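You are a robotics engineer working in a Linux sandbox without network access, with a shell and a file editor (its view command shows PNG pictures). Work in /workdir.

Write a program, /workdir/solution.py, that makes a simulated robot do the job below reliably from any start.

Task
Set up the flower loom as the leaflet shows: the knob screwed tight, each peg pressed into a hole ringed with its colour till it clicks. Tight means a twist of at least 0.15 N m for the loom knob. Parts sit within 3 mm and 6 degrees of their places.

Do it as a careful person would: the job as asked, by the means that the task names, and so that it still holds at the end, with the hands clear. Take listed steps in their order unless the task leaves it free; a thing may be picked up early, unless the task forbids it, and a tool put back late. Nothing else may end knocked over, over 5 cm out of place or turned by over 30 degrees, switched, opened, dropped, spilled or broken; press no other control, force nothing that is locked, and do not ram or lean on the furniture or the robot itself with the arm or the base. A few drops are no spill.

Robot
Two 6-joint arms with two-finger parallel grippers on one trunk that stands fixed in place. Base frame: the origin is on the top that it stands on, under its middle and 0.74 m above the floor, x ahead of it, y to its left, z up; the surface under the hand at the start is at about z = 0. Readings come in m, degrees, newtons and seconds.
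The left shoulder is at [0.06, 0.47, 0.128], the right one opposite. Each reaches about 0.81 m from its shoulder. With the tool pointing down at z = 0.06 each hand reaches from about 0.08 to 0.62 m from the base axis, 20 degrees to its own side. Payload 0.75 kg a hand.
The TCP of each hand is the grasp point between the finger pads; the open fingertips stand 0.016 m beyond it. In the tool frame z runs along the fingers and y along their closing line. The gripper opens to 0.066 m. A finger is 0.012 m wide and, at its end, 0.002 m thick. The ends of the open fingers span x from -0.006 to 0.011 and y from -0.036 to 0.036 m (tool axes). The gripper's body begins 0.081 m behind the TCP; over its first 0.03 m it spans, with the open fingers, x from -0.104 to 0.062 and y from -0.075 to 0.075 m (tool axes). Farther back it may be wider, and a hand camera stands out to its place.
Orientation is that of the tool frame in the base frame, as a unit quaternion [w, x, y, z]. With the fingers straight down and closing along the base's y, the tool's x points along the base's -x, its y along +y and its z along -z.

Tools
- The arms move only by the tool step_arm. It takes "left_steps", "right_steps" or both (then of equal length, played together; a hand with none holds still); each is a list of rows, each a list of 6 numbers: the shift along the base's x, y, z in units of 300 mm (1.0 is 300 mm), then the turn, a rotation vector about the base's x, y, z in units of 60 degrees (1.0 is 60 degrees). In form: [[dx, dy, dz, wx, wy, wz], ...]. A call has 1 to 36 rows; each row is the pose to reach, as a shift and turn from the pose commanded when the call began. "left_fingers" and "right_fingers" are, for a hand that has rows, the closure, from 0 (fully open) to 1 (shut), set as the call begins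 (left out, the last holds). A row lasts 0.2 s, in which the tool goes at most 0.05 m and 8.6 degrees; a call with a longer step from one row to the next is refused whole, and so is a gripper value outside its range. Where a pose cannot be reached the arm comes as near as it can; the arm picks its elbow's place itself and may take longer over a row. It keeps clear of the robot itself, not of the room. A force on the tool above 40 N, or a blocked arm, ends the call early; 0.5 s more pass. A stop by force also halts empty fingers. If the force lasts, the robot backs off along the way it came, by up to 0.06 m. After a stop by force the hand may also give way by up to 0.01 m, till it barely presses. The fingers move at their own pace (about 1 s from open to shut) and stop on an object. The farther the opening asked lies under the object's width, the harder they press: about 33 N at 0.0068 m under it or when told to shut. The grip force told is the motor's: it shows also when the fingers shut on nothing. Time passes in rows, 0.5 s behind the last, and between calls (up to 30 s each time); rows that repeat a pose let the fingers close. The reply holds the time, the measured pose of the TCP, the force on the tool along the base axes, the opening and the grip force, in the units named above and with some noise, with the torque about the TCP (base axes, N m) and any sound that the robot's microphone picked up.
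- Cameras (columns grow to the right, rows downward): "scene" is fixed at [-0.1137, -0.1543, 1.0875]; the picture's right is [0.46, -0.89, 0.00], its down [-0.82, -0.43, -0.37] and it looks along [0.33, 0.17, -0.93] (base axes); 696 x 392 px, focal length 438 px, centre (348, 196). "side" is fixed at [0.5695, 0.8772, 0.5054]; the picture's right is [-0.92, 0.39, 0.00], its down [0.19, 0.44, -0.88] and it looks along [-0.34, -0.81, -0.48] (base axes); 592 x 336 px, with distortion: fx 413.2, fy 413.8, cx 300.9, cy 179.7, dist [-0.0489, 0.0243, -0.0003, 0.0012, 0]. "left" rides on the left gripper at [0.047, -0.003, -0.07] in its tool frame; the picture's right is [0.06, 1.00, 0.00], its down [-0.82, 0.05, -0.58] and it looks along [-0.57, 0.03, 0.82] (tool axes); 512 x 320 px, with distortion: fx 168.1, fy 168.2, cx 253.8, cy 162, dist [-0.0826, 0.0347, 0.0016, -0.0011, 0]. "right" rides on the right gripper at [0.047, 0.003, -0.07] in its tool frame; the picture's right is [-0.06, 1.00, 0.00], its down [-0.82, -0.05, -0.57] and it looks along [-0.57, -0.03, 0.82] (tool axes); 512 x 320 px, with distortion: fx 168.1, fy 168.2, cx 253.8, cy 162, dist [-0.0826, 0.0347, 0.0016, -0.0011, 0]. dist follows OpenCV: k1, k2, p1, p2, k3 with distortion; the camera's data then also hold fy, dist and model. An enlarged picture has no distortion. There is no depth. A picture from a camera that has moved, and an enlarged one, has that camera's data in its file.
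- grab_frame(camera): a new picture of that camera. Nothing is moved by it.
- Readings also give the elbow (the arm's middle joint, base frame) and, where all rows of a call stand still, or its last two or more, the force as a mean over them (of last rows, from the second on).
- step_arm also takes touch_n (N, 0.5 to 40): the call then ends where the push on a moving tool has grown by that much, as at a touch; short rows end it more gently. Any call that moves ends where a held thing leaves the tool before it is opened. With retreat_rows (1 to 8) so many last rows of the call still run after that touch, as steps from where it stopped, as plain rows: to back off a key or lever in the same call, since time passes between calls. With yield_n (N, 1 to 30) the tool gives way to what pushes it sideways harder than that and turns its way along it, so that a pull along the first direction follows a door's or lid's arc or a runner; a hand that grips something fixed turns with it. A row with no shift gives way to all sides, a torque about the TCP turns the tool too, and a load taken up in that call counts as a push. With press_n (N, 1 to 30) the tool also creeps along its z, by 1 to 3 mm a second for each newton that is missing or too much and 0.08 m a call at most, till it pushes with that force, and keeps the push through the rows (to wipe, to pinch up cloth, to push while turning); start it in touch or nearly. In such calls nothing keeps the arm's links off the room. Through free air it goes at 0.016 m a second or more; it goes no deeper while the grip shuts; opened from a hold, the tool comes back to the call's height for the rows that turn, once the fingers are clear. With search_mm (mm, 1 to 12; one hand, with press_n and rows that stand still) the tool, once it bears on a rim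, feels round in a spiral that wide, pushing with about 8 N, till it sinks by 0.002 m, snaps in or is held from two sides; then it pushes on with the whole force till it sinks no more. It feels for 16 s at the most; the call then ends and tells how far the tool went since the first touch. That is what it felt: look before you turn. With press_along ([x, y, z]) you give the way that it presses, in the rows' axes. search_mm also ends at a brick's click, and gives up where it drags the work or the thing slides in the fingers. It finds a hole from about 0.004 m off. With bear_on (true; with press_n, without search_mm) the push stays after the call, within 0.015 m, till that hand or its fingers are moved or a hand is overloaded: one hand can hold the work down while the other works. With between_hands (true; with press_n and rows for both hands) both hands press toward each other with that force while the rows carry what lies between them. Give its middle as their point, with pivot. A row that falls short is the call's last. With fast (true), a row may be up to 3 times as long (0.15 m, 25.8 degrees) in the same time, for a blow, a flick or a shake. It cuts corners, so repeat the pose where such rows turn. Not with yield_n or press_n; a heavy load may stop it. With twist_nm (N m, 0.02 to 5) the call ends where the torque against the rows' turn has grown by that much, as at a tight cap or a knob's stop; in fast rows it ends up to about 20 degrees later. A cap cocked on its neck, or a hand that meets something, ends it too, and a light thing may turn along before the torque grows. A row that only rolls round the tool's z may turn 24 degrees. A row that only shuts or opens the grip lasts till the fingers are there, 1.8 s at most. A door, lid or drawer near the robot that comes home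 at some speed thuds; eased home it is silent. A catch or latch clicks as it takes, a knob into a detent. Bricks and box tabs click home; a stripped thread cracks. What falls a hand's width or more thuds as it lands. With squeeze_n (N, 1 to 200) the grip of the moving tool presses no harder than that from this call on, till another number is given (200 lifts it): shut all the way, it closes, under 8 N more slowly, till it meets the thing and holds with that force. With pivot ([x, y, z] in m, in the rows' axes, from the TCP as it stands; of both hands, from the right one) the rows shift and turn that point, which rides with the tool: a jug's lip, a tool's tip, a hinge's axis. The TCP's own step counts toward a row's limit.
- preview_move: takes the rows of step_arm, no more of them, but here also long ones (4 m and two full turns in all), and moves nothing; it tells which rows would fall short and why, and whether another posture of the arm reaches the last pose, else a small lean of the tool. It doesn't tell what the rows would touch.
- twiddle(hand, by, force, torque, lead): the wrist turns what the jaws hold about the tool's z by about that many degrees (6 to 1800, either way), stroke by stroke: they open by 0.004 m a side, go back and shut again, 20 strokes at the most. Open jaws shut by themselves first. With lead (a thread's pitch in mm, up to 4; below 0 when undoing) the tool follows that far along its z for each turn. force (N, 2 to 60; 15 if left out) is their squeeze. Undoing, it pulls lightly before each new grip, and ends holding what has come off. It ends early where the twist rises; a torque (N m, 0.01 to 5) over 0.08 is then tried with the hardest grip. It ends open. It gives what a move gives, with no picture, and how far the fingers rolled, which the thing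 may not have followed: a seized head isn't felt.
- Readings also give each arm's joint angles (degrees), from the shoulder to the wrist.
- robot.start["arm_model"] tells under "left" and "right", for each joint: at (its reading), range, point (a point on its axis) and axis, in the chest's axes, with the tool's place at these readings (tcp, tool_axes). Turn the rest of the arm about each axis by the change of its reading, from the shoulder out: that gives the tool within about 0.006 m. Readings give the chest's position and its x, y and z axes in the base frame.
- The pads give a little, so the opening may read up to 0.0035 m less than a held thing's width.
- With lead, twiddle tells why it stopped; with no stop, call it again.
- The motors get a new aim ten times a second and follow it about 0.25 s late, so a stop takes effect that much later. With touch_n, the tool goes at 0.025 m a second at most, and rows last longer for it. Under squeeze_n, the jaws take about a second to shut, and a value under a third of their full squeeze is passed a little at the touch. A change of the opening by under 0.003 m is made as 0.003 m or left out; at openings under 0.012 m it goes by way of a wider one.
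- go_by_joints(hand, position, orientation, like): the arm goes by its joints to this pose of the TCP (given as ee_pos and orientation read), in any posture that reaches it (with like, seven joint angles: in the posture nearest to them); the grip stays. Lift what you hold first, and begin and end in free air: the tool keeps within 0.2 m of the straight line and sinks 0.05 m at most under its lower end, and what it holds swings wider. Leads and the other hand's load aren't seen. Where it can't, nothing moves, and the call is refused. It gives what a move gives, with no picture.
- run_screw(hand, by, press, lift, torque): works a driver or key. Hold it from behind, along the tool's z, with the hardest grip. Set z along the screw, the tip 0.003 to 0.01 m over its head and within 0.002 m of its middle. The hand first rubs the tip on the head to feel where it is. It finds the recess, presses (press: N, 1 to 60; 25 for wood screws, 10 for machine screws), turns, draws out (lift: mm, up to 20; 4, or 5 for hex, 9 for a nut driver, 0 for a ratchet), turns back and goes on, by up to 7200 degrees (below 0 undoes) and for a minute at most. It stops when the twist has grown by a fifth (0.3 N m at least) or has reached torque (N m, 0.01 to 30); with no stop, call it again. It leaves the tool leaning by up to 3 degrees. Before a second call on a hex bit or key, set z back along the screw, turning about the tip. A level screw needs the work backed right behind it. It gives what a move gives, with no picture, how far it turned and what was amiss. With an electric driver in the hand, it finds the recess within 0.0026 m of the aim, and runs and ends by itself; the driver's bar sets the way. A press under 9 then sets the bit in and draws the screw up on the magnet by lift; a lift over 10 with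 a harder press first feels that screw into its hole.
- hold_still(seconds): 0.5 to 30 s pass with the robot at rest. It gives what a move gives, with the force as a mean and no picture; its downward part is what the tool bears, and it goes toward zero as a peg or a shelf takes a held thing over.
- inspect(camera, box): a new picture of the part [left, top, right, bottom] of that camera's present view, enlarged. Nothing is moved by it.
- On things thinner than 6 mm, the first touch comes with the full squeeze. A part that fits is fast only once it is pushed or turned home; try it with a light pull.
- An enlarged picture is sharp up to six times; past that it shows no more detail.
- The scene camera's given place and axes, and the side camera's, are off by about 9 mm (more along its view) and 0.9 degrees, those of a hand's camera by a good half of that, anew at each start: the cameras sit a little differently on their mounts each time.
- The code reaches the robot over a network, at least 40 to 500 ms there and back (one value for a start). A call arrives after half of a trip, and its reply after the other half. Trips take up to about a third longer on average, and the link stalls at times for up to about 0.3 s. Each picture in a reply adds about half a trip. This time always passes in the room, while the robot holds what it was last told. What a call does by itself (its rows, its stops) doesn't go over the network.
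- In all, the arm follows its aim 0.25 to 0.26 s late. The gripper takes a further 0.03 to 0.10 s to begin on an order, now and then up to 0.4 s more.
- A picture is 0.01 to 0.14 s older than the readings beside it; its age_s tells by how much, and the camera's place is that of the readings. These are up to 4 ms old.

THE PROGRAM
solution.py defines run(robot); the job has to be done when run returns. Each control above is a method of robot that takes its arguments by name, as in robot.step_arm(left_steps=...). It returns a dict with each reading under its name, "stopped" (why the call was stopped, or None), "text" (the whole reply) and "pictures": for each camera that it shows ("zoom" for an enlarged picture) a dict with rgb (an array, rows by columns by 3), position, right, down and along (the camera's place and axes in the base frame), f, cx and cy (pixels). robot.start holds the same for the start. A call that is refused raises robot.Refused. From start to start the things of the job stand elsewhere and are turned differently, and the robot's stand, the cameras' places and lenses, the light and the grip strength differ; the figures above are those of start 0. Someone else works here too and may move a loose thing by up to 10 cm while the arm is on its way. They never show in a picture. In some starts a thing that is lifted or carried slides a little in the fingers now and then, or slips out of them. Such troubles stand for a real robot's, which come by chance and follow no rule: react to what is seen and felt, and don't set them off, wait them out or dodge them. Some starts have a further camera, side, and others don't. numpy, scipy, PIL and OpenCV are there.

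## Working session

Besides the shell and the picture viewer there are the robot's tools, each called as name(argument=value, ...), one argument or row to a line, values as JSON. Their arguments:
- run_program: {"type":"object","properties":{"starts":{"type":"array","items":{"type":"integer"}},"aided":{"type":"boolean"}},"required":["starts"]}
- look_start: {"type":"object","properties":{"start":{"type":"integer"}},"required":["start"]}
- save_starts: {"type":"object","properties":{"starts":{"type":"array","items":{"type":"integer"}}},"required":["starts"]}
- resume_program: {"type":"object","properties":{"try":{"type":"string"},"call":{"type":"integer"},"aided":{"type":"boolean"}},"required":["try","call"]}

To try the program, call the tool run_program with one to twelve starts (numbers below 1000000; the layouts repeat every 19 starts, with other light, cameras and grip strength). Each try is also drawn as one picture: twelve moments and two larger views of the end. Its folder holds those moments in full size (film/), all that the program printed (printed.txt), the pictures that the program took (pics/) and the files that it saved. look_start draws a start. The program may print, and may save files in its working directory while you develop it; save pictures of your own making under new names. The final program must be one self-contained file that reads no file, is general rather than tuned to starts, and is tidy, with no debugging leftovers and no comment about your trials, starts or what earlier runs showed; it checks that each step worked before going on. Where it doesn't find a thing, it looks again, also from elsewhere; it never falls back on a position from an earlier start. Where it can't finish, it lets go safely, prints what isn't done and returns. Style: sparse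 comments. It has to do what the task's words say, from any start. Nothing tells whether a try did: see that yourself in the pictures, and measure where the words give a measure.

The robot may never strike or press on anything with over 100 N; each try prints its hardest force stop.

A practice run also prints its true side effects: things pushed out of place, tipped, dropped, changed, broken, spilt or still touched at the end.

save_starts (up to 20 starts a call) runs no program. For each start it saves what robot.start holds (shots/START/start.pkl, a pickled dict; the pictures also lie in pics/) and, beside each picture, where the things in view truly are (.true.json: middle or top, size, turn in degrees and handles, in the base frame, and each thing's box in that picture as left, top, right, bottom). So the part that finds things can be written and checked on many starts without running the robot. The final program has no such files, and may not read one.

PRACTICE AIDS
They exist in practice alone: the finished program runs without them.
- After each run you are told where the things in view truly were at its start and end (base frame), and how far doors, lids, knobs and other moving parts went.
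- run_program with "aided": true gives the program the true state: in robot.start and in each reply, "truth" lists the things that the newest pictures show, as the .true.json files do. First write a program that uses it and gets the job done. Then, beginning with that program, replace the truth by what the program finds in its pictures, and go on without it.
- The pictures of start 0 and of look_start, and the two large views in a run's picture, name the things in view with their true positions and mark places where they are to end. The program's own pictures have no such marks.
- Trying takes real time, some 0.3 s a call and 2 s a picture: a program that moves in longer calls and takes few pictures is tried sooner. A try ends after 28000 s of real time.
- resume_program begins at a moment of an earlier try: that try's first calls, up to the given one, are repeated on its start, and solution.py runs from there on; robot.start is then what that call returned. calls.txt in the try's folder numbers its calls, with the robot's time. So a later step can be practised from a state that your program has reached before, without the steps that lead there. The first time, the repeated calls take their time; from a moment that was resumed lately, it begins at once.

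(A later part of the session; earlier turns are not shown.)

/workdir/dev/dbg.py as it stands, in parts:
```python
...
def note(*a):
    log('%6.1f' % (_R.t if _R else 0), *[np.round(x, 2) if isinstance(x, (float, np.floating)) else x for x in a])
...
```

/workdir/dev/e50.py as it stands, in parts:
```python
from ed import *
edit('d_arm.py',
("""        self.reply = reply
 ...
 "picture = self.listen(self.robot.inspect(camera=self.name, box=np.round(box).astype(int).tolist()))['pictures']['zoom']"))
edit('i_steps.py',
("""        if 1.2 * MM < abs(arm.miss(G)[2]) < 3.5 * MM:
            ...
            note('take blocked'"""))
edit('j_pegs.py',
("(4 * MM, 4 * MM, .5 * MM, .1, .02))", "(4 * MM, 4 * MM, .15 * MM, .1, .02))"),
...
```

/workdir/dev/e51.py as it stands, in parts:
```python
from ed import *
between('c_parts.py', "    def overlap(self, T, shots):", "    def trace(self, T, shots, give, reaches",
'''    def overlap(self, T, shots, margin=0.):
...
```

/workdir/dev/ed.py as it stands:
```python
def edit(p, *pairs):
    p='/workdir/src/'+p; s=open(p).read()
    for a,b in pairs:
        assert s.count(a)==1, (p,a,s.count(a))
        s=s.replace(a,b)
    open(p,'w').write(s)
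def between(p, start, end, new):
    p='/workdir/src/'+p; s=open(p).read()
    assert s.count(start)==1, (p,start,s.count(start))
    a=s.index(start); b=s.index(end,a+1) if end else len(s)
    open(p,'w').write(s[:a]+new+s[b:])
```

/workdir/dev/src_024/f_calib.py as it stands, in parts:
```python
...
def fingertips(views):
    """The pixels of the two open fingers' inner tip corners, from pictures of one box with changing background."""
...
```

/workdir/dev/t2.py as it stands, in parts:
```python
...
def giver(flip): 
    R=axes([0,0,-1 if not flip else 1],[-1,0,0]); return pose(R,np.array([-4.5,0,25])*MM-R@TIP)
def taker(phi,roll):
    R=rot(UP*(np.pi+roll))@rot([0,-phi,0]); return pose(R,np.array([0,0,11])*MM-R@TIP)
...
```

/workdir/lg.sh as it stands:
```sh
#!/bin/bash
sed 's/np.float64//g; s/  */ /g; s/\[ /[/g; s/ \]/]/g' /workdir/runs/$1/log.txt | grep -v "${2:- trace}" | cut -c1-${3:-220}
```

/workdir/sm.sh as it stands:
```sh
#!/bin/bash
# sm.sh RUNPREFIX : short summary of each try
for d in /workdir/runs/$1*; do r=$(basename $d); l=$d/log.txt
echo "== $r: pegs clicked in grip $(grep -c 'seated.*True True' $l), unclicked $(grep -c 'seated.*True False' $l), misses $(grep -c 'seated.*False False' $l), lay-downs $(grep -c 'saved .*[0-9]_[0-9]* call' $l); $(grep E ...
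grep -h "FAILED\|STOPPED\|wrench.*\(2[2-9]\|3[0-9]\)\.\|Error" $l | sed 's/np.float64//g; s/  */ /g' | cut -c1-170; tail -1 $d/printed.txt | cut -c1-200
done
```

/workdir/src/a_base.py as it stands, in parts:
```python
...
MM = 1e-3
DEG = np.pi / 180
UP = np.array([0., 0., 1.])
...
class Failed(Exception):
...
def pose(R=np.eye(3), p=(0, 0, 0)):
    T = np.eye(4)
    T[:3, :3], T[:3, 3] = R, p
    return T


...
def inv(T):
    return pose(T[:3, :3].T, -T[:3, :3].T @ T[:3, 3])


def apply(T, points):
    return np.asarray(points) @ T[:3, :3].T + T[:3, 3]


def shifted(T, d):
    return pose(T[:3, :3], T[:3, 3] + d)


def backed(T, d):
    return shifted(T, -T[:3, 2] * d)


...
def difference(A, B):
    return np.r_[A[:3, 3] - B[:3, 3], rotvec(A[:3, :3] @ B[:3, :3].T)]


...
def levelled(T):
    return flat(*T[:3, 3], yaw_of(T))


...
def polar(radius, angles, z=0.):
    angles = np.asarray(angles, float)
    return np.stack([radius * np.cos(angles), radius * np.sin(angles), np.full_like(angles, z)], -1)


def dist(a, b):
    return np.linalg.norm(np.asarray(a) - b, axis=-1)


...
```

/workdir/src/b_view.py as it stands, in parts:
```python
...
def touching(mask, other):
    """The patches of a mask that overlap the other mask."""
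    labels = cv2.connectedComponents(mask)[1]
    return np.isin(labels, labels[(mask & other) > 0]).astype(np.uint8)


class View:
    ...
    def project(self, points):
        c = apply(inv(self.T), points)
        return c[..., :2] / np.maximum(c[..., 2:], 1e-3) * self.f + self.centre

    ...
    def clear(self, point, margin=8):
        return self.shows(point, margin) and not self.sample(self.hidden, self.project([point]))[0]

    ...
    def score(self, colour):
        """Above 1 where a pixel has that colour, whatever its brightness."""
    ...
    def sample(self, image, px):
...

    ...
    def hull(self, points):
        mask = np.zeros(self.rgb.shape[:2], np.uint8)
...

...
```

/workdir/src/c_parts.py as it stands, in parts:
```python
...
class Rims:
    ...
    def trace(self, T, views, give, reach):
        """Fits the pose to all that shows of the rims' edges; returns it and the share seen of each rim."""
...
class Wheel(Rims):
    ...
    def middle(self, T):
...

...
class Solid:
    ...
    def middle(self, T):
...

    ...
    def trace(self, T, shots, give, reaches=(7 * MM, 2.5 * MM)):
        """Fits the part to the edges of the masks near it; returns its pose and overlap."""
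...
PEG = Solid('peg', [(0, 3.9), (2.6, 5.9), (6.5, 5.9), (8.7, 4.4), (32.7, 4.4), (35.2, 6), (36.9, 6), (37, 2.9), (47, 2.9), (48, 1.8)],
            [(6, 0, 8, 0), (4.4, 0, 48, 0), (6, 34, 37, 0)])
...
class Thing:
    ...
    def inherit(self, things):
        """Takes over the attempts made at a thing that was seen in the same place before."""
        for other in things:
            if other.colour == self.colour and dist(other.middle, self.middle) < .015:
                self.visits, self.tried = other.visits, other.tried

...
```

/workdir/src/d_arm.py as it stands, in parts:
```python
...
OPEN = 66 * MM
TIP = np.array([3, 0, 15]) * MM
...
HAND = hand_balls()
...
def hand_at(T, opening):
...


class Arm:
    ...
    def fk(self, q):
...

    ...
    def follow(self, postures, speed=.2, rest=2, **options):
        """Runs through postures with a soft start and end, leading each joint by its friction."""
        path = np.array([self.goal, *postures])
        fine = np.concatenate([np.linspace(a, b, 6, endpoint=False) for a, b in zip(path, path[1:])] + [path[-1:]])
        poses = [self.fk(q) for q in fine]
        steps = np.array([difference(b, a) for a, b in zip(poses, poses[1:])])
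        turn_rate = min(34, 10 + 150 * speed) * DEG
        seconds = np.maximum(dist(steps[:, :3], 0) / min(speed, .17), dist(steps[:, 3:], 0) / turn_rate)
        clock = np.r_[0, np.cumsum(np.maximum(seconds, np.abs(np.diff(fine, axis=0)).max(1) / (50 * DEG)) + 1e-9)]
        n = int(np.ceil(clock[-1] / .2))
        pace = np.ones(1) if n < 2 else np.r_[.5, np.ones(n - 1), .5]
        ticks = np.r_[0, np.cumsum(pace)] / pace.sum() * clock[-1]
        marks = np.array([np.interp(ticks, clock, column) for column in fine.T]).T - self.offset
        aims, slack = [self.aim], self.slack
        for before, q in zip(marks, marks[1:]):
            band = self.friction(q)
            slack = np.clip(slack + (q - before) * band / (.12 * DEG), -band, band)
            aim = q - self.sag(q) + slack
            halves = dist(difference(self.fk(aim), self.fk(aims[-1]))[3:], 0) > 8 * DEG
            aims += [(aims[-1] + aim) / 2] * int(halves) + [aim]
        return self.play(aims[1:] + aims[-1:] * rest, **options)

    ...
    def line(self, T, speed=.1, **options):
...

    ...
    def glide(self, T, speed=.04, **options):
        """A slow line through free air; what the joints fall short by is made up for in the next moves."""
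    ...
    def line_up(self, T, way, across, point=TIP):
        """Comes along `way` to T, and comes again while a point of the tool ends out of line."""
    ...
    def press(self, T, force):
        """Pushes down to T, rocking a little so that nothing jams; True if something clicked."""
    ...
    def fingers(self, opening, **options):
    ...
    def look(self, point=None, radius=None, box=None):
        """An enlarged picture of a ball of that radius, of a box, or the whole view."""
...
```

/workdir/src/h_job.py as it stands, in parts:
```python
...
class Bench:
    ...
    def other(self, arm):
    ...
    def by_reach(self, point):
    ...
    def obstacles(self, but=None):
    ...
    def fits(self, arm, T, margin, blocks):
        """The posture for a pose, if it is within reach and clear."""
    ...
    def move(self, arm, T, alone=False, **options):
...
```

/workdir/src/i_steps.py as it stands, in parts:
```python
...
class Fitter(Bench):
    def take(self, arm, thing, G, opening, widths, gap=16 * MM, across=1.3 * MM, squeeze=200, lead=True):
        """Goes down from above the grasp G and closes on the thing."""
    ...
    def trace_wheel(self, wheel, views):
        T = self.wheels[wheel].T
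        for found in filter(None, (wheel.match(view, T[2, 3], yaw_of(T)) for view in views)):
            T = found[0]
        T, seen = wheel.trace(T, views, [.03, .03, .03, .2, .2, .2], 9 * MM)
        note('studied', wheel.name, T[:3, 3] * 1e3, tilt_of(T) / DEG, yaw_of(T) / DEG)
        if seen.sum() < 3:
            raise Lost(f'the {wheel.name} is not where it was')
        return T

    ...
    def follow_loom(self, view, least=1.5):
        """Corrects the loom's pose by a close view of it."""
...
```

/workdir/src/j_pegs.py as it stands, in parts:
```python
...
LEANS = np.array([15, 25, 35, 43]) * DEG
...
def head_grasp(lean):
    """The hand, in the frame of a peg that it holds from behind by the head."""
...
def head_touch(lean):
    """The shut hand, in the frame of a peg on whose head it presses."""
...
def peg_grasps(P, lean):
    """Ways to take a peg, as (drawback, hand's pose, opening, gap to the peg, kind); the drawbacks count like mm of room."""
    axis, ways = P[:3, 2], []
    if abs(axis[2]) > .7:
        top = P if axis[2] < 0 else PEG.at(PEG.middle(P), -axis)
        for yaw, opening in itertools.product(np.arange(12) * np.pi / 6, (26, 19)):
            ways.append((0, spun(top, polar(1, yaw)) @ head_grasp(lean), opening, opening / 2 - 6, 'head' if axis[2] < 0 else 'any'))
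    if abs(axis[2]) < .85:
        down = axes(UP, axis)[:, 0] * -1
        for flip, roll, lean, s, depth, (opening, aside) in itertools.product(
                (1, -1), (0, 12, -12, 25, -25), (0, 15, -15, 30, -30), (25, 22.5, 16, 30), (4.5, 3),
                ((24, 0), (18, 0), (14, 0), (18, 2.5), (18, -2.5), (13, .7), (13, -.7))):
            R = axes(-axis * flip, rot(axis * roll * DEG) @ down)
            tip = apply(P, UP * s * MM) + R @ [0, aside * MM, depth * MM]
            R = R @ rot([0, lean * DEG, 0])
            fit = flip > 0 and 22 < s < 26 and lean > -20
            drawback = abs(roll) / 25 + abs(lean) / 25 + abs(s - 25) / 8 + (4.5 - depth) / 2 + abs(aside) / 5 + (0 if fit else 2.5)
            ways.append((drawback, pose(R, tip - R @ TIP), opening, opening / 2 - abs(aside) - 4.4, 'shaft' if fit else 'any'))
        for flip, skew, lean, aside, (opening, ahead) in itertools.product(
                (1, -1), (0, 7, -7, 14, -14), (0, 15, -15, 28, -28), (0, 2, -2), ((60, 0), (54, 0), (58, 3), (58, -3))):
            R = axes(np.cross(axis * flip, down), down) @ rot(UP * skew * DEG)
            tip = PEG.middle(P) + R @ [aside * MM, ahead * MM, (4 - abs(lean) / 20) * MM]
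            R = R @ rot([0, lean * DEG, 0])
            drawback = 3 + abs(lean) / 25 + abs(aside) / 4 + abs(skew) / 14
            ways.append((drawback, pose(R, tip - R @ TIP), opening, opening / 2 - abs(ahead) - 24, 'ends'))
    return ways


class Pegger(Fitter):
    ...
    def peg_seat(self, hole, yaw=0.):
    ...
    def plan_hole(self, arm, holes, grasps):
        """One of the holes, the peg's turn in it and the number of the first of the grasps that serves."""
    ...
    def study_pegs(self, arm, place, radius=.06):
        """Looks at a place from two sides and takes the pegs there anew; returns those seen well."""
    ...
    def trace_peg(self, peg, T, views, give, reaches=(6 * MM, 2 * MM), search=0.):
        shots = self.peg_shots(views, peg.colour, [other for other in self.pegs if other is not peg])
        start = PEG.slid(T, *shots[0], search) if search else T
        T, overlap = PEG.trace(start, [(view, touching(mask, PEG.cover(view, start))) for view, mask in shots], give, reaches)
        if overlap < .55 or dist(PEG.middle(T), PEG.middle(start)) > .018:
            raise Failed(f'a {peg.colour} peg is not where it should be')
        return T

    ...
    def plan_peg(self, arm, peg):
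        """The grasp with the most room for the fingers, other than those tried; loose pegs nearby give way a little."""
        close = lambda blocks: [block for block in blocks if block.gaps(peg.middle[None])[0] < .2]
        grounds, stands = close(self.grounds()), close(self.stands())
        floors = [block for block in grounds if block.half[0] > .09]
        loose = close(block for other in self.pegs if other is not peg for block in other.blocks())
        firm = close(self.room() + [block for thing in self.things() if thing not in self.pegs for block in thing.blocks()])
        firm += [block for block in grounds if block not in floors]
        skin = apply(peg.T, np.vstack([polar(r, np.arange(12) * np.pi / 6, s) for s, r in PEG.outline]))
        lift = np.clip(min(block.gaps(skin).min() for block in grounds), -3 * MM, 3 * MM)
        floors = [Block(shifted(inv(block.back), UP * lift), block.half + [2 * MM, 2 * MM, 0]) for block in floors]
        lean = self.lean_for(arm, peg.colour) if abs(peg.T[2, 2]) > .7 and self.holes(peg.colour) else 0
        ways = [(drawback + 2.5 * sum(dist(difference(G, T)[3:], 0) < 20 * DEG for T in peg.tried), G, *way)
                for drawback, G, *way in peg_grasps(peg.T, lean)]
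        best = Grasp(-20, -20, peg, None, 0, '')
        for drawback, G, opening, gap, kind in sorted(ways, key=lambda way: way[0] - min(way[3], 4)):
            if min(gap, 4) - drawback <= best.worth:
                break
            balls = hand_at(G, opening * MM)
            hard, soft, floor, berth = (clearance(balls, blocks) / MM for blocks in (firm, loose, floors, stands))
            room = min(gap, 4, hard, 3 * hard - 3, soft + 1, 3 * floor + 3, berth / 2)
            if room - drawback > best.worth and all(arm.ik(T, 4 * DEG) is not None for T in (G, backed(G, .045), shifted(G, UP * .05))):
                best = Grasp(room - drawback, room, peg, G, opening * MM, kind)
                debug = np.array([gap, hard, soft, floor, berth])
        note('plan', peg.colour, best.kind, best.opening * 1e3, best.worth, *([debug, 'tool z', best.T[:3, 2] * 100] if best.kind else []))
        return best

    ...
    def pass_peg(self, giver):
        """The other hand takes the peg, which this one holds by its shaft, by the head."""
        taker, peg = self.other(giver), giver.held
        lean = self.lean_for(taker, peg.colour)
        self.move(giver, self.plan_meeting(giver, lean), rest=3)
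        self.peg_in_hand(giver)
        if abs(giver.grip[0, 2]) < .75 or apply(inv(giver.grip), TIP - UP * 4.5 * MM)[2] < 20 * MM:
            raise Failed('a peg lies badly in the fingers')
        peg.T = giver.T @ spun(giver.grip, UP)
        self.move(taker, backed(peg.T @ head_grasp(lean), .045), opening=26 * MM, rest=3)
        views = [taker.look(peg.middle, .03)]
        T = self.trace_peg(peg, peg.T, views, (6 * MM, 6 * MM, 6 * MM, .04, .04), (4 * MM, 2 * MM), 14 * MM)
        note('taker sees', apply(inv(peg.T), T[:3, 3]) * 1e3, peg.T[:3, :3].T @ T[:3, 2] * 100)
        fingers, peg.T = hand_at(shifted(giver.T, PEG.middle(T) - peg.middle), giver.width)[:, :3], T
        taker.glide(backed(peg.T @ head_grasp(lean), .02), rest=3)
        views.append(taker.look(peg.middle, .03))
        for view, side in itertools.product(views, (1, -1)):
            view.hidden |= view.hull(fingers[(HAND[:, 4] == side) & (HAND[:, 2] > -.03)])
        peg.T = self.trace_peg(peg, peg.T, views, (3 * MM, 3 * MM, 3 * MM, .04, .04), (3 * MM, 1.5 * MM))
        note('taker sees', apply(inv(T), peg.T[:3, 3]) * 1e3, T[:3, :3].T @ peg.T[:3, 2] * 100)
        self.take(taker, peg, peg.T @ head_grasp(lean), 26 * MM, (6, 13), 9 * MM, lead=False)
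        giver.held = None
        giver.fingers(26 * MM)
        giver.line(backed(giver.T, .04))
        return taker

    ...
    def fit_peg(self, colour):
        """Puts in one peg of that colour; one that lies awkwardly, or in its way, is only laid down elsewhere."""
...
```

```bash
cd /workdir/dev; cat > e52.py <<'E'
from ed import *
edit('d_arm.py',
("""            halves = dist(difference(self.fk(aim), self.fk(aims[-1]))[3:], 0) > 8 * DEG
            aims += [(aims[-1] + aim) / 2] * int(halves) + [aim]
""", """            step = difference(self.fk(aim), self.fk(aims[-1]))
            aims += [(aims[-1] + aim) / 2] * int(dist(step[:3], 0) > .047 or dist(step[3:], 0) > 8 * DEG) + [aim]
"""))
edit('j_pegs.py',
("""        T, overlap = PEG.trace(start, [(view, touching(mask, PEG.cover(view, start))) for view, mask in shots], give, reaches)
""", """        for k, (view, mask) in enumerate(shots):
            cover = PEG.cover(view, start)
            shots[k] = view, touching(mask | cover & (view.score(peg.colour) > .55), cover)
        T, overlap = PEG.trace(start, shots, give, reaches)
"""),
("3 * floor + 3, berth / 2)", "3 * floor + 3, berth - 6)"),
("(0 if fit else 2.5)", "(lean < 0 if fit else 2.5)"),
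("""        if abs(giver.grip[0, 2]) < .75 or apply(inv(giver.grip), TIP - UP * 4.5 * MM)[2] < 20 * MM:
""", """        bare = apply(inv(giver.grip), [11.5 * MM, 0, 0])[2]
        if abs(giver.grip[0, 2]) < .75 or bare < 10.5 * MM:
"""),
("""        T = self.trace_peg(peg, peg.T, views, (6 * MM, 6 * MM, 6 * MM, .04, .04), (4 * MM, 2 * MM), 14 * MM)
        note('taker sees', apply(inv(peg.T), T[:3, 3]) * 1e3, peg.T[:3, :3].T @ T[:3, 2] * 100)
        fingers, peg.T = hand_at(shifted(giver.T, PEG.middle(T) - peg.middle), giver.width)[:, :3], T
""", """        T = peg.T
        peg.T = self.trace_peg(peg, peg.T, views, (6 * MM, 6 * MM, 6 * MM, .04, .04), (4 * MM, 2 * MM), 14 * MM)
        note('taker sees', apply(inv(T), peg.T[:3, 3]) * 1e3, T[:3, :3].T @ peg.T[:3, 2] * 100)
        T = peg.T
"""),
("""        for view, side in itertools.product(views, (1, -1)):
            view.hidden |= view.hull(fingers[(HAND[:, 4] == side) & (HAND[:, 2] > -.03)])
""", ""),
("""        self.take(taker, peg, peg.T @ head_grasp(lean), 26 * MM, (6, 13), 9 * MM, lead=False)
""", """        G = backed(peg.T @ head_grasp(lean), np.clip(13.5 * MM - bare, 0, 2.5 * MM))
        self.take(taker, peg, G, 26 * MM, (6, 13), 9 * MM, lead=False)
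"""))
E
python3 e52.py; cd ..; ./sm.sh 032; ./lg.sh 032_start6 | tail -60 | cut -c1-150
```

```text
== 032_start1: pegs clicked in grip 0, unclicked 0, misses 0, lay-downs 0;  731.0 END cpu 90.23 MB 524
 516.9 STOPPED step_arm stopped in row 8 (right hand): the held thing left the tool; the commanded pose is now the measured one
 563.2 wrench [24.7 11.6 25.3 17. 14.5 19.3 6.8] 
 579.5 FAILED TypeError("can't multiply sequence by non-int of type 'numpy.bool'")
TypeError: can't multiply sequence by non-int of type 'numpy.bool'
 599.3 FAILED TypeError("can't multiply sequence by non-int of type 'numpy.bool'")
TypeError: can't multiply sequence by non-int of type 'numpy.bool'
 613.3 FAILED TypeError("can't multiply sequence by non-int of type 'numpy.bool'")
TypeError: can't multiply sequence by non-int of type 'numpy.bool'
 626.1 FAILED TypeError("can't multiply sequence by non-int of type 'numpy.bool'")
TypeError: can't multiply sequence by non-int of type 'numpy.bool'
 632.3 FAILED Lost('no loose purple peg was found')
 731.0 FAILED TypeError("can't multiply sequence by non-int of type 'numpy.bool'")
TypeError: can't multiply sequence by non-int of type 'numpy.bool'
Could not press in purple peg 1 this time: can't multiply sequence by non-int of type 'numpy.bool'.
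== 032_start3: pegs clicked in grip 0, unclicked 0, misses 0, lay-downs 0;  713.1 END cpu 77.93 MB 524
 547.1 wrench [32.5 36.5 24.3] 
 564.8 FAILED TypeError("can't multiply sequence by non-int of type 'numpy.bool'")
TypeError: can't multiply sequence by non-int of type 'numpy.bool'
 583.0 FAILED TypeError("can't multiply sequence by non-int of type 'numpy.bool'")
TypeError: can't multiply sequence by non-int of type 'numpy.bool'
 596.6 FAILED TypeError("can't multiply sequence by non-int of type 'numpy.bool'")
TypeError: can't multiply sequence by non-int of type 'numpy.bool'
 610.7 FAILED TypeError("can't multiply sequence by non-int of type 'numpy.bool'")
TypeError: can't multiply sequence by non-int of type 'numpy.bool'
 617.4 FAILED Lost('no loose purple peg was found')
 713.1 FAILED TypeError("can't multiply sequence by non-int of type 'numpy.bool'")
TypeError: can't multiply sequence by non-int of type 'numpy.bool'
Could not press in purple peg 1 this time: can't multiply sequence by non-int of type 'numpy.bool'.
== 032_start5: pegs clicked in grip 0, unclicked 0, misses 0, lay-downs 0;  710.0 END cpu 99.64 MB 524
 479.4 STOPPED step_arm stopped in row 15 (right hand): the held thing left the tool; the commanded pose is now the measured one
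 544.6 wrench [24.2 25.8 22.5 19.6 24.1 25.3 24.2] 
 560.4 FAILED TypeError("can't multiply sequence by non-int of type 'numpy.bool'")
TypeError: can't multiply sequence by non-int of type 'numpy.bool'
 579.1 FAILED TypeError("can't multiply sequence by non-int of type 'numpy.bool'")
TypeError: can't multiply sequence by non-int of type 'numpy.bool'
 591.9 FAILED TypeError("can't multiply sequence by non-int of type 'numpy.bool'")
TypeError: can't multiply sequence by non-int of type 'numpy.bool'
 605.1 FAILED TypeError("can't multiply sequence by non-int of type 'numpy.bool'")
TypeError: can't multiply sequence by non-int of type 'numpy.bool'
 611.0 FAILED Lost('no loose purple peg was found')
 710.0 FAILED TypeError("can't multiply sequence by non-int of type 'numpy.bool'")
TypeError: can't multiply sequence by non-int of type 'numpy.bool'
Could not press in purple peg 1 this time: can't multiply sequence by non-int of type 'numpy.bool'.
== 032_start6: pegs clicked in grip 0, unclicked 0, misses 0, lay-downs 0;  657.1 END cpu 93.42 MB 524
 195.4 FAILED Failed('the ring was not seen in the hand')
 304.0 STOPPED step_arm stopped in row 9 (right hand): the held thing left the tool; the commanded pose is now the measured one
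 304.0 FAILED Stopped('the right arm was stopped: stopped in row 9 (right hand): the held thing left the tool; the commanded pose is now the measured one')
 305.0 FAILED Lost('the disc slipped out of the right hand')
 621.8 wrench [31.9 28.4 25. 29.2 30.2] 
 635.7 FAILED TypeError("can't multiply sequence by non-int of type 'numpy.bool'")
TypeError: can't multiply sequence by non-int of type 'numpy.bool'
 646.3 FAILED TypeError("can't multiply sequence by non-int of type 'numpy.bool'")
TypeError: can't multiply sequence by non-int of type 'numpy.bool'
 657.1 FAILED TypeError("can't multiply sequence by non-int of type 'numpy.bool'")
TypeError: can't multiply sequence by non-int of type 'numpy.bool'
Could not press in purple peg 1 this time: can't multiply sequence by non-int of type 'numpy.bool'.
== 032_start7: pegs clicked in grip 0, unclicked 0, misses 0, lay-downs 1;  710.6 END cpu 88.37 MB 524
 525.5 wrench [32.1 30.9 31.3] 
 541.4 FAILED TypeError("can't multiply sequence by non-int of type 'numpy.bool'")
TypeError: can't multiply sequence by non-int of type 'numpy.bool'
 560.5 FAILED TypeError("can't multiply sequence by non-int of type 'numpy.bool'")
TypeError: can't multiply sequence by non-int of type 'numpy.bool'
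 573.1 FAILED TypeError("can't multiply sequence by non-int of type 'numpy.bool'")
TypeError: can't multiply sequence by non-int of type 'numpy.bool'
 602.5 FAILED TypeError("can't multiply sequence by non-int of type 'numpy.bool'")
TypeError: can't multiply sequence by non-int of type 'numpy.bool'
 692.9 FAILED TypeError("can't multiply sequence by non-int of type 'numpy.bool'")
TypeError: can't multiply sequence by non-int of type 'numpy.bool'
 710.6 FAILED TypeError("can't multiply sequence by non-int of type 'numpy.bool'")
TypeError: can't multiply sequence by non-int of type 'numpy.bool'
Could not press in purple peg 1 this time: can't multiply sequence by non-int of type 'numpy.bool'.
== 032_start8: pegs clicked in grip 0, unclicked 0, misses 0, lay-downs 0;  761.1 END cpu 96.55 MB 524
 498.7 STOPPED step_arm stopped in row 7 (right hand): the held thing left the tool; the commanded pose is now the measured one
 590.8 wrench [29.9 38.5 52. ] 
 609.6 FAILED TypeError("can't multiply sequence by non-int of type 'numpy.bool'")
TypeError: can't multiply sequence by non-int of type 'numpy.bool'
 622.3 FAILED TypeError("can't multiply sequence by non-int of type 'numpy.bool'")
TypeError: can't multiply sequence by non-int of type 'numpy.bool'
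 636.6 FAILED TypeError("can't multiply sequence by non-int of type 'numpy.bool'")
TypeError: can't multiply sequence by non-int of type 'numpy.bool'
 650.2 FAILED TypeError("can't multiply sequence by non-int of type 'numpy.bool'")
TypeError: can't multiply sequence by non-int of type 'numpy.bool'
 656.1 FAILED Lost('no loose purple peg was found')
 761.1 FAILED TypeError("can't multiply sequence by non-int of type 'numpy.bool'")
TypeError: can't multiply sequence by non-int of type 'numpy.bool'
Could not press in purple peg 1 this time: can't multiply sequence by non-int of type 'numpy.bool'.
 480.9 STEP screw the knob tight
 486.0 follow [-0.2 0.4 0. 0. -0. 0.1]
 497.7 stroke 1 27.5 [0. -1.2 -3.1] 0.05
 510.6 stroke 2 27.5 [0.1 -1.2 -3.4] 0.01
 523.2 stroke 3 27.4 [-0.3 0.7 -0.4] 0.01
 534.7 stroke 4 27.4 [-0.3 0.4 -0.1] 0.01
 547.4 stroke 5 27.7 [-0.2 -0.5 0.9] 0.03
 560.1 stroke 6 27.5 [-0.7 -0.8 1.9] 0.05
 572.7 stroke 7 27.4 [-0.7 0.1 -1.1] 0.09
 584.2 stroke 8 27.4 [-0.6 1. -1.6] 0.06
 595.7 stroke 9 27.5 [0.1 0.8 -1.4] 0.06
 601.2 wrench [8.7 2.2 4.9] 
 614.1 stroke 10 27.5 [-0.4 1. -0.1] 0.11
 621.8 wrench [31.9 28.4 25. 29.2 30.2] 
 629.1 studied ring [238. -6.8 43.9] 0.52 -8.95
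 629.1 studied disc [238.2 -6.8 44.2] 0.61 103.25
 629.1 saved screw_the_knob_tight call 339
 629.1 STEP press in purple peg 1
 635.7 FAILED TypeError("can't multiply sequence by non-int of type 'numpy.bool'")
Traceback (most recent call last):
 File "solution.py", line 2058, in attempt
 action(*what)
 ~~~~~~^^^^^^^
 File "solution.py", line 1966, in fit_peg
 found = [peg for peg in self.study_pegs(arm, place) if peg.colour == colour]
 ~~~~~~~~~~~~~~~^^^^^^^^^^^^
 File "solution.py", line 1737, in study_pegs
 new += [peg] * (inside(peg) or all(dist(other.middle, peg.middle) > .03 for other in rest if other.colour == colour))
 ~~~~~~^~~~~~~~~~~~~~~~~~~~~~~~~~~~~~~~~~~~~~~~~~~~~~~~~~~~~~~~~~~~~~~~~~~~~~~~~~~~~~~~~~~~~~~~~~~~~~~~~~~~~~~~
TypeError: can't multiply sequence by non-int of type 'numpy.bool'

 640.9 STEP press in purple peg 1
 646.3 FAILED TypeError("can't multiply sequence by non-int of type 'numpy.bool'")
Traceback (most recent call last):
 File "solution.py", line 2058, in attempt
 action(*what)
 ~~~~~~^^^^^^^
 File "solution.py", line 1966, in fit_peg
 found = [peg for peg in self.study_pegs(arm, place) if peg.colour == colour]
 ~~~~~~~~~~~~~~~^^^^^^^^^^^^
 File "solution.py", line 1737, in study_pegs
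 new += [peg] * (inside(peg) or all(dist(other.middle, peg.middle) > .03 for other in rest if other.colour == colour))
 ~~~~~~^~~~~~~~~~~~~~~~~~~~~~~~~~~~~~~~~~~~~~~~~~~~~~~~~~~~~~~~~~~~~~~~~~~~~~~~~~~~~~~~~~~~~~~~~~~~~~~~~~~~~~~~
TypeError: can't multiply sequence by non-int of type 'numpy.bool'

 651.1 STEP press in purple peg 1
 657.1 FAILED TypeError("can't multiply sequence by non-int of type 'numpy.bool'")
Traceback (most recent call last):
 File "solution.py", line 2058, in attempt
 action(*what)
 ~~~~~~^^^^^^^
 File "solution.py", line 1966, in fit_peg
 found = [peg for peg in self.study_pegs(arm, place) if peg.colour == colour]
 ~~~~~~~~~~~~~~~^^^^^^^^^^^^
 File "solution.py", line 1737, in study_pegs
 new += [peg] * (inside(peg) or all(dist(other.middle, peg.middle) > .03 for other in rest if other.colour == colour))
 ~~~~~~^~~~~~~~~~~~~~~~~~~~~~~~~~~~~~~~~~~~~~~~~~~~~~~~~~~~~~~~~~~~~~~~~~~~~~~~~~~~~~~~~~~~~~~~~~~~~~~~~~~~~~~~
TypeError: can't multiply sequence by non-int of type 'numpy.bool'

 657.1 END cpu 93.42 MB 524
```

```bash
cd /workdir/dev; cat > e53.py <<'E'
from ed import *
between('j_pegs.py', "    def check_peg(self, hole, views):", "    def fit_peg(self, colour):",
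'''    def unseat(self, hole):
        """Takes a peg for loose again, unless a closer look finds it standing in its hole."""
        peg = self.seated.pop(hole)
        self.pegs.append(peg)
        self.study_pegs(self.by_reach(peg.middle)[0], peg.middle)
        raise Failed(f'a {peg.colour} peg does not seem to be in its hole')

    def check_peg(self, hole, views):
        peg = self.seated[hole]
        points = apply(peg.T, np.vstack([polar(2.5 * MM, np.arange(4) * np.pi / 2, s * MM) for s in (2, 6, 12)]))
        shares = [(view.sample(view.score(peg.colour), view.project(points)) > 1).mean() for view in views if view.clear(points[0])]
        note('check', hole[0].name, hole[1], np.array(shares) * 100)
        if max(shares, default=1) < .4:
            self.unseat(hole)

    def press_home(self, hole):
        """Presses a peg that has not clicked yet with the shut fingertips."""
        peg, touches = self.seated[hole], [head_touch(lean) for lean in LEANS]
        arm = self.by_reach(peg.middle)[0]
        _, yaw, k = self.plan_hole(arm, [hole], touches)
        over = lambda height: shifted(self.peg_seat(hole, yaw), UP * height) @ touches[k]
        self.move(arm, over(.05), opening=OPEN, rest=3)
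        view = arm.look(peg.middle, .06)
        self.follow_loom(view, .8)
        self.check_peg(hole, [view])
        arm.glide(over(.025), opening=0)
        arm.line_up(over(.012), -UP, MM)
        arm.heard, peg.presses = '', peg.presses + 1
        arm.line(over(MM), .03)
        for force in (5, 10, 15, 19, 23)[:2 + peg.presses]:
            clicked = arm.press(over(MM), force)
            felt = (arm.T - over(0))[2, 3] > -5 * MM
            if clicked or not felt:
                break
        arm.line(shifted(arm.T, UP * .04))
        arm.fingers(24 * MM)
        peg.clicked = 'snap' in arm.heard
        if not (peg.clicked or felt):
            self.unseat(hole)

''')
E
python3 e53.py; cd ..; ./lg.sh 042_start15 | awk '$1>1800' | grep -v follow | cut -c1-170 | head -60; for r in 13 14 15 16 17 18; do ./lg.sh 042_start$r | grep -A7 "STEP make" | grep " press" | awk '{printf "%s ", $0} END{print ""}' | cut -c1-600; done
```

```text
1800.1 take peg [-1.5 -1.6 -3.] width 9.5 [-1. -1.1 -4.4]
1803.3 peg in hand right [4.1 -0.1 11.9] [25.9 0.3 96.6] -> [2.1 -1.2 12.3] [26.4 0.9 96.4] across 1.89
1810.1 peg in hand right [2.1 -1.2 12.3] [26.4 0.9 96.4] -> [2. -1.3 11.9] [25.5 -0.1 96.7] across 0.3
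1819.0 feel [0.6 0.9 7.8] [2.3 1. 4.] 
1821.6 press 2 [-1.8 -1.2 -1.6] [-8.7 -9.4 1.6] 9.5 
1821.6 at 3.11
1824.2 press 4 [-0.8 -0.6 2.7] [6.3 6.3 16.1] 9.5 
1824.2 at 2.81
1826.8 press 7 [-0.9 -0.8 2.7] [-0.6 0.4 13.9] 9.5 
1826.8 at 2.71
1829.4 press 10 [-1.1 -0.8 2.6] [-6.8 -6.5 14.9] 9.5 
1829.4 at 2.61
1832.0 press 13 [-1.5 -1.1 2.7] [0.8 -0.1 21.] 9.5 
1832.0 at 2.69
1832.0 seated ring 7 True False
1836.5 saved yellow4 call 994
1836.5 STEP make yellow peg 4 click
1838.4 check ring 7 [0.]
1838.4 FAILED Failed('a yellow peg is not in its hole')
1851.1 STEP press in yellow peg 4
1857.8 pegs yellow [441.4 -54.2 46.6] [64.5 76.4 -1.6] before 1
1857.8 plan yellow shaft 13.0 0.51 [1.4 1.8 40. 13.5 40.] tool z [-1. -1.2 -100.]
1865.5 hover [0.1 0.3 0.] [64.5 76.3 -3.2]
1875.0 take peg [0.6 0.1 -0.4] width 7.6 [0.7 0.2 -0.5]
1884.5 peg in hand right [22.7 0.1 12.4] [-100. -0.5 0.2] -> [23. -0.1 12.4] [-100. 1.1 -0.4] across 0.18
1889.5 taker sees [1.5 1.4 -4.3] [-3.6 0.7 99.9]
1891.9 taker sees [0. -0.1 -0.1] [-0.1 0.3 100.]
1902.2 take peg [0.2 -0.8 0.5] width 10.6 [-0.2 -0.5 0.3]
1905.6 peg in hand left [3.2 -0. 7.2] [42.3 0.1 90.6] -> [2.7 -0.3 6.8] [41.3 -0.1 91.1] across 0.74
1911.5 peg in hand left [2.6 -0.3 6.8] [41.3 -0.1 91.1] -> [2.5 -0.4 6.3] [42.1 -0. 90.7] across 0.42
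1915.4 feel [-0. -0.6 7.9] [12.6 -15.8 3.] 
1918.0 press 2 [-0.5 0.3 0.1] [0.8 -1.7 5.] 10.6 
1918.0 at 5.06
1920.6 press 4 [-1.4 1.3 1.5] [-6.2 8.8 5.] 10.6 
1920.6 at 3.53
1923.5 press 7 [-1.9 2. -0.5] [-5.5 5.9 5.6] 10.6 heard: snap
1923.5 seated ring 7 True True
1928.6 saved yellow4 call 1041
1928.6 STEP check the pegs
1935.3 studied ring [403.8 12.5 41.5] 10.27 8.99
1935.3 check disc 4 [91.7 91.7]
1935.3 check disc 6 [91.7 100.]
1935.3 check disc 0 [100. 100.]
1935.3 check disc 2 [100. 100.]
1935.3 check disc 7 [100. 100.]
1935.3 check disc 5 [91.7 100.]
1935.3 check disc 3 [100. 91.7]
1935.3 check disc 1 [100. 100.]
1935.3 check ring 2 [66.7 50.]
1935.3 check ring 6 [100. 100.]
1935.3 check ring 4 [66.7 91.7]
1935.3 check ring 0 [100. 100.]
1935.3 check ring 3 [83.3 100.]
1935.3 check ring 1 [100. 91.7]
1935.3 check ring 5 [100.]
1935.3 check ring 7 [100. 100.]
1935.3 saved check_the_pegs call 1045
1948.1 END cpu 100.03 MB 389
 962.1 press 5 [-0.4 -0.8 0.7] [-1.1 -2.8 9.6] 0.0   965.0 press 10 [0.4 -0.2 -0.3] [4. 5.4 15.2] 0.0 heard: snap  968.5 STEP press in red peg 3 
 679.3 press 5 [0.8 -1.9 -0.5] [1.4 1.8 11.5] 0.0 heard: snap  682.7 STEP press in purple peg 3 1314.6 press 5 [0.3 -0.1 -0.2] [0.8 2.7 9.3] 0.0 heard: snap 1318.0 STEP press in teal peg 3 
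1232.6 press 5 [-0.5 0.3 -0.5] [-0.1 0.9 8.4] 0.0 heard: snap 1236.0 STEP press in teal peg 3 1340.5 press 5 [0.1 0.4 0.2] [-1.1 1.8 8.1] 0.0 heard: snap 1344.4 STEP press in teal peg 4 1755.3 press 5 [0.2 -0.8 0.2] [0.7 0.8 9.1] 0.0 heard: snap 1758.8 STEP press in yellow peg 4 1851.1 STEP press in yellow peg 4 
1040.7 press 5 [0.5 -1.1 -0.2] [1.8 3.1 9.9] 0.0 heard: snap 1044.7 STEP press in red peg 2 1554.3 press 5 [0.6 0.2 -0.3] [1.1 -1.8 7.2] 0.0 heard: snap 1558.3 STEP press in teal peg 2 1710.9 press 5 [-1.4 -3.9 -7.5] [0.3 -0.9 1.] 0.0  1713.8 press 10 [-3.7 -8.9 -12.8] [-0.9 -2.5 1.2] 0.0  1716.6 press 15 [-4.8 -11.3 -18.3] [-0.2 2. 2.2] 0.0  1741.3 press 5 [-2.2 -4.5 -8.3] [-0.2 -0.5 2.3] 0.0  1744.2 press 10 [-3.4 -9.8 -14.2] [-0.1 -3. 1.4] 0.0  1747.1 press 15 [-4.3 -13.9 -20.] [-0.7 -2.2 0.9] 0.0  1749.8 press 19 [-4.4 -15.9 -23.8] [0.8 0.7 2.3] 0.0  1765.2 press 5 [-1.3 -4.9 -9.3] [1.2 4.
1290.8 press 5 [-0.3 -0.8 -0.6] [0.7 -1.7 8.3] 0.0 heard: snap 1294.8 STEP press in teal peg 2 1526.5 press 5 [-1.2 0. -0.7] [0.2 0.1 9.8] 0.0 heard: snap 1530.5 STEP press in yellow peg 1 
1010.6 press 5 [-0.9 0.9 -0.2] [1.1 3. 10.1] 0.0 heard: snap 1014.0 STEP press in red peg 4 
```

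```bash
cd /workdir/dev; cat > e54.py <<'E'
from ed import *
edit('c_parts.py',
("self.visits, self.tried = other.visits, other.tried", "self.visits, self.tried, self.presses, self.clicked = other.visits, other.tried, other.presses, other.clicked"))
edit('i_steps.py',
("""        T, seen = wheel.trace(T, views, [.03, .03, .03, .2, .2, .2], 9 * MM)
""", """        level = bool(self.seated)
        T, seen = wheel.trace(levelled(T) if level else T, views, [.03, .03, 2 * MM, .003, .003, .2] if level else np.repeat([.03, .2], 3), 9 * MM)
"""))
edit('j_pegs.py',
("""        self.move(taker, backed(peg.T @ head_grasp(lean), .045), opening=26 * MM, rest=3)
""", """        sides = [peg.T @ head_grasp(lean) @ pose(p=(.008, y, -.045)) for y in (.03, -.03, 0)]
        self.move(taker, next((T for T in sides if self.fits(taker, T, .02, self.obstacles()) is not None), sides[-1]), opening=26 * MM, rest=3)
"""),
("""        taker.glide(backed(peg.T @ head_grasp(lean), .02), rest=3)
""", """        taker.line(backed(peg.T @ head_grasp(lean), .035), rest=0)
        taker.glide(backed(peg.T @ head_grasp(lean), .02), rest=3)
"""),
("""        self.take(taker, peg, G, 26 * MM, (6, 13), 9 * MM, lead=False)
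""", """        self.take(taker, peg, G, 26 * MM, (giver.clasp / MM + 2.2 if self.setbacks < 2 else 6, 13), 9 * MM, lead=False)
"""))
E
python3 e54.py; cd ..; grep -h "take peg" runs/04[12]*/log.txt | awk '{for(i=1;i<=NF;i++) if($i=="width") print $(i+1)}' | awk '$1<8.3' | sort -n | uniq -c | tr '\n' ';'; ./build.sh dbg
```

```text
      2 0.0;      7 7.3;     24 7.5;     61 7.6;     46 7.7;     22 7.8;      6 7.9;      5 8.0;      6 8.1;2329 solution.py
```

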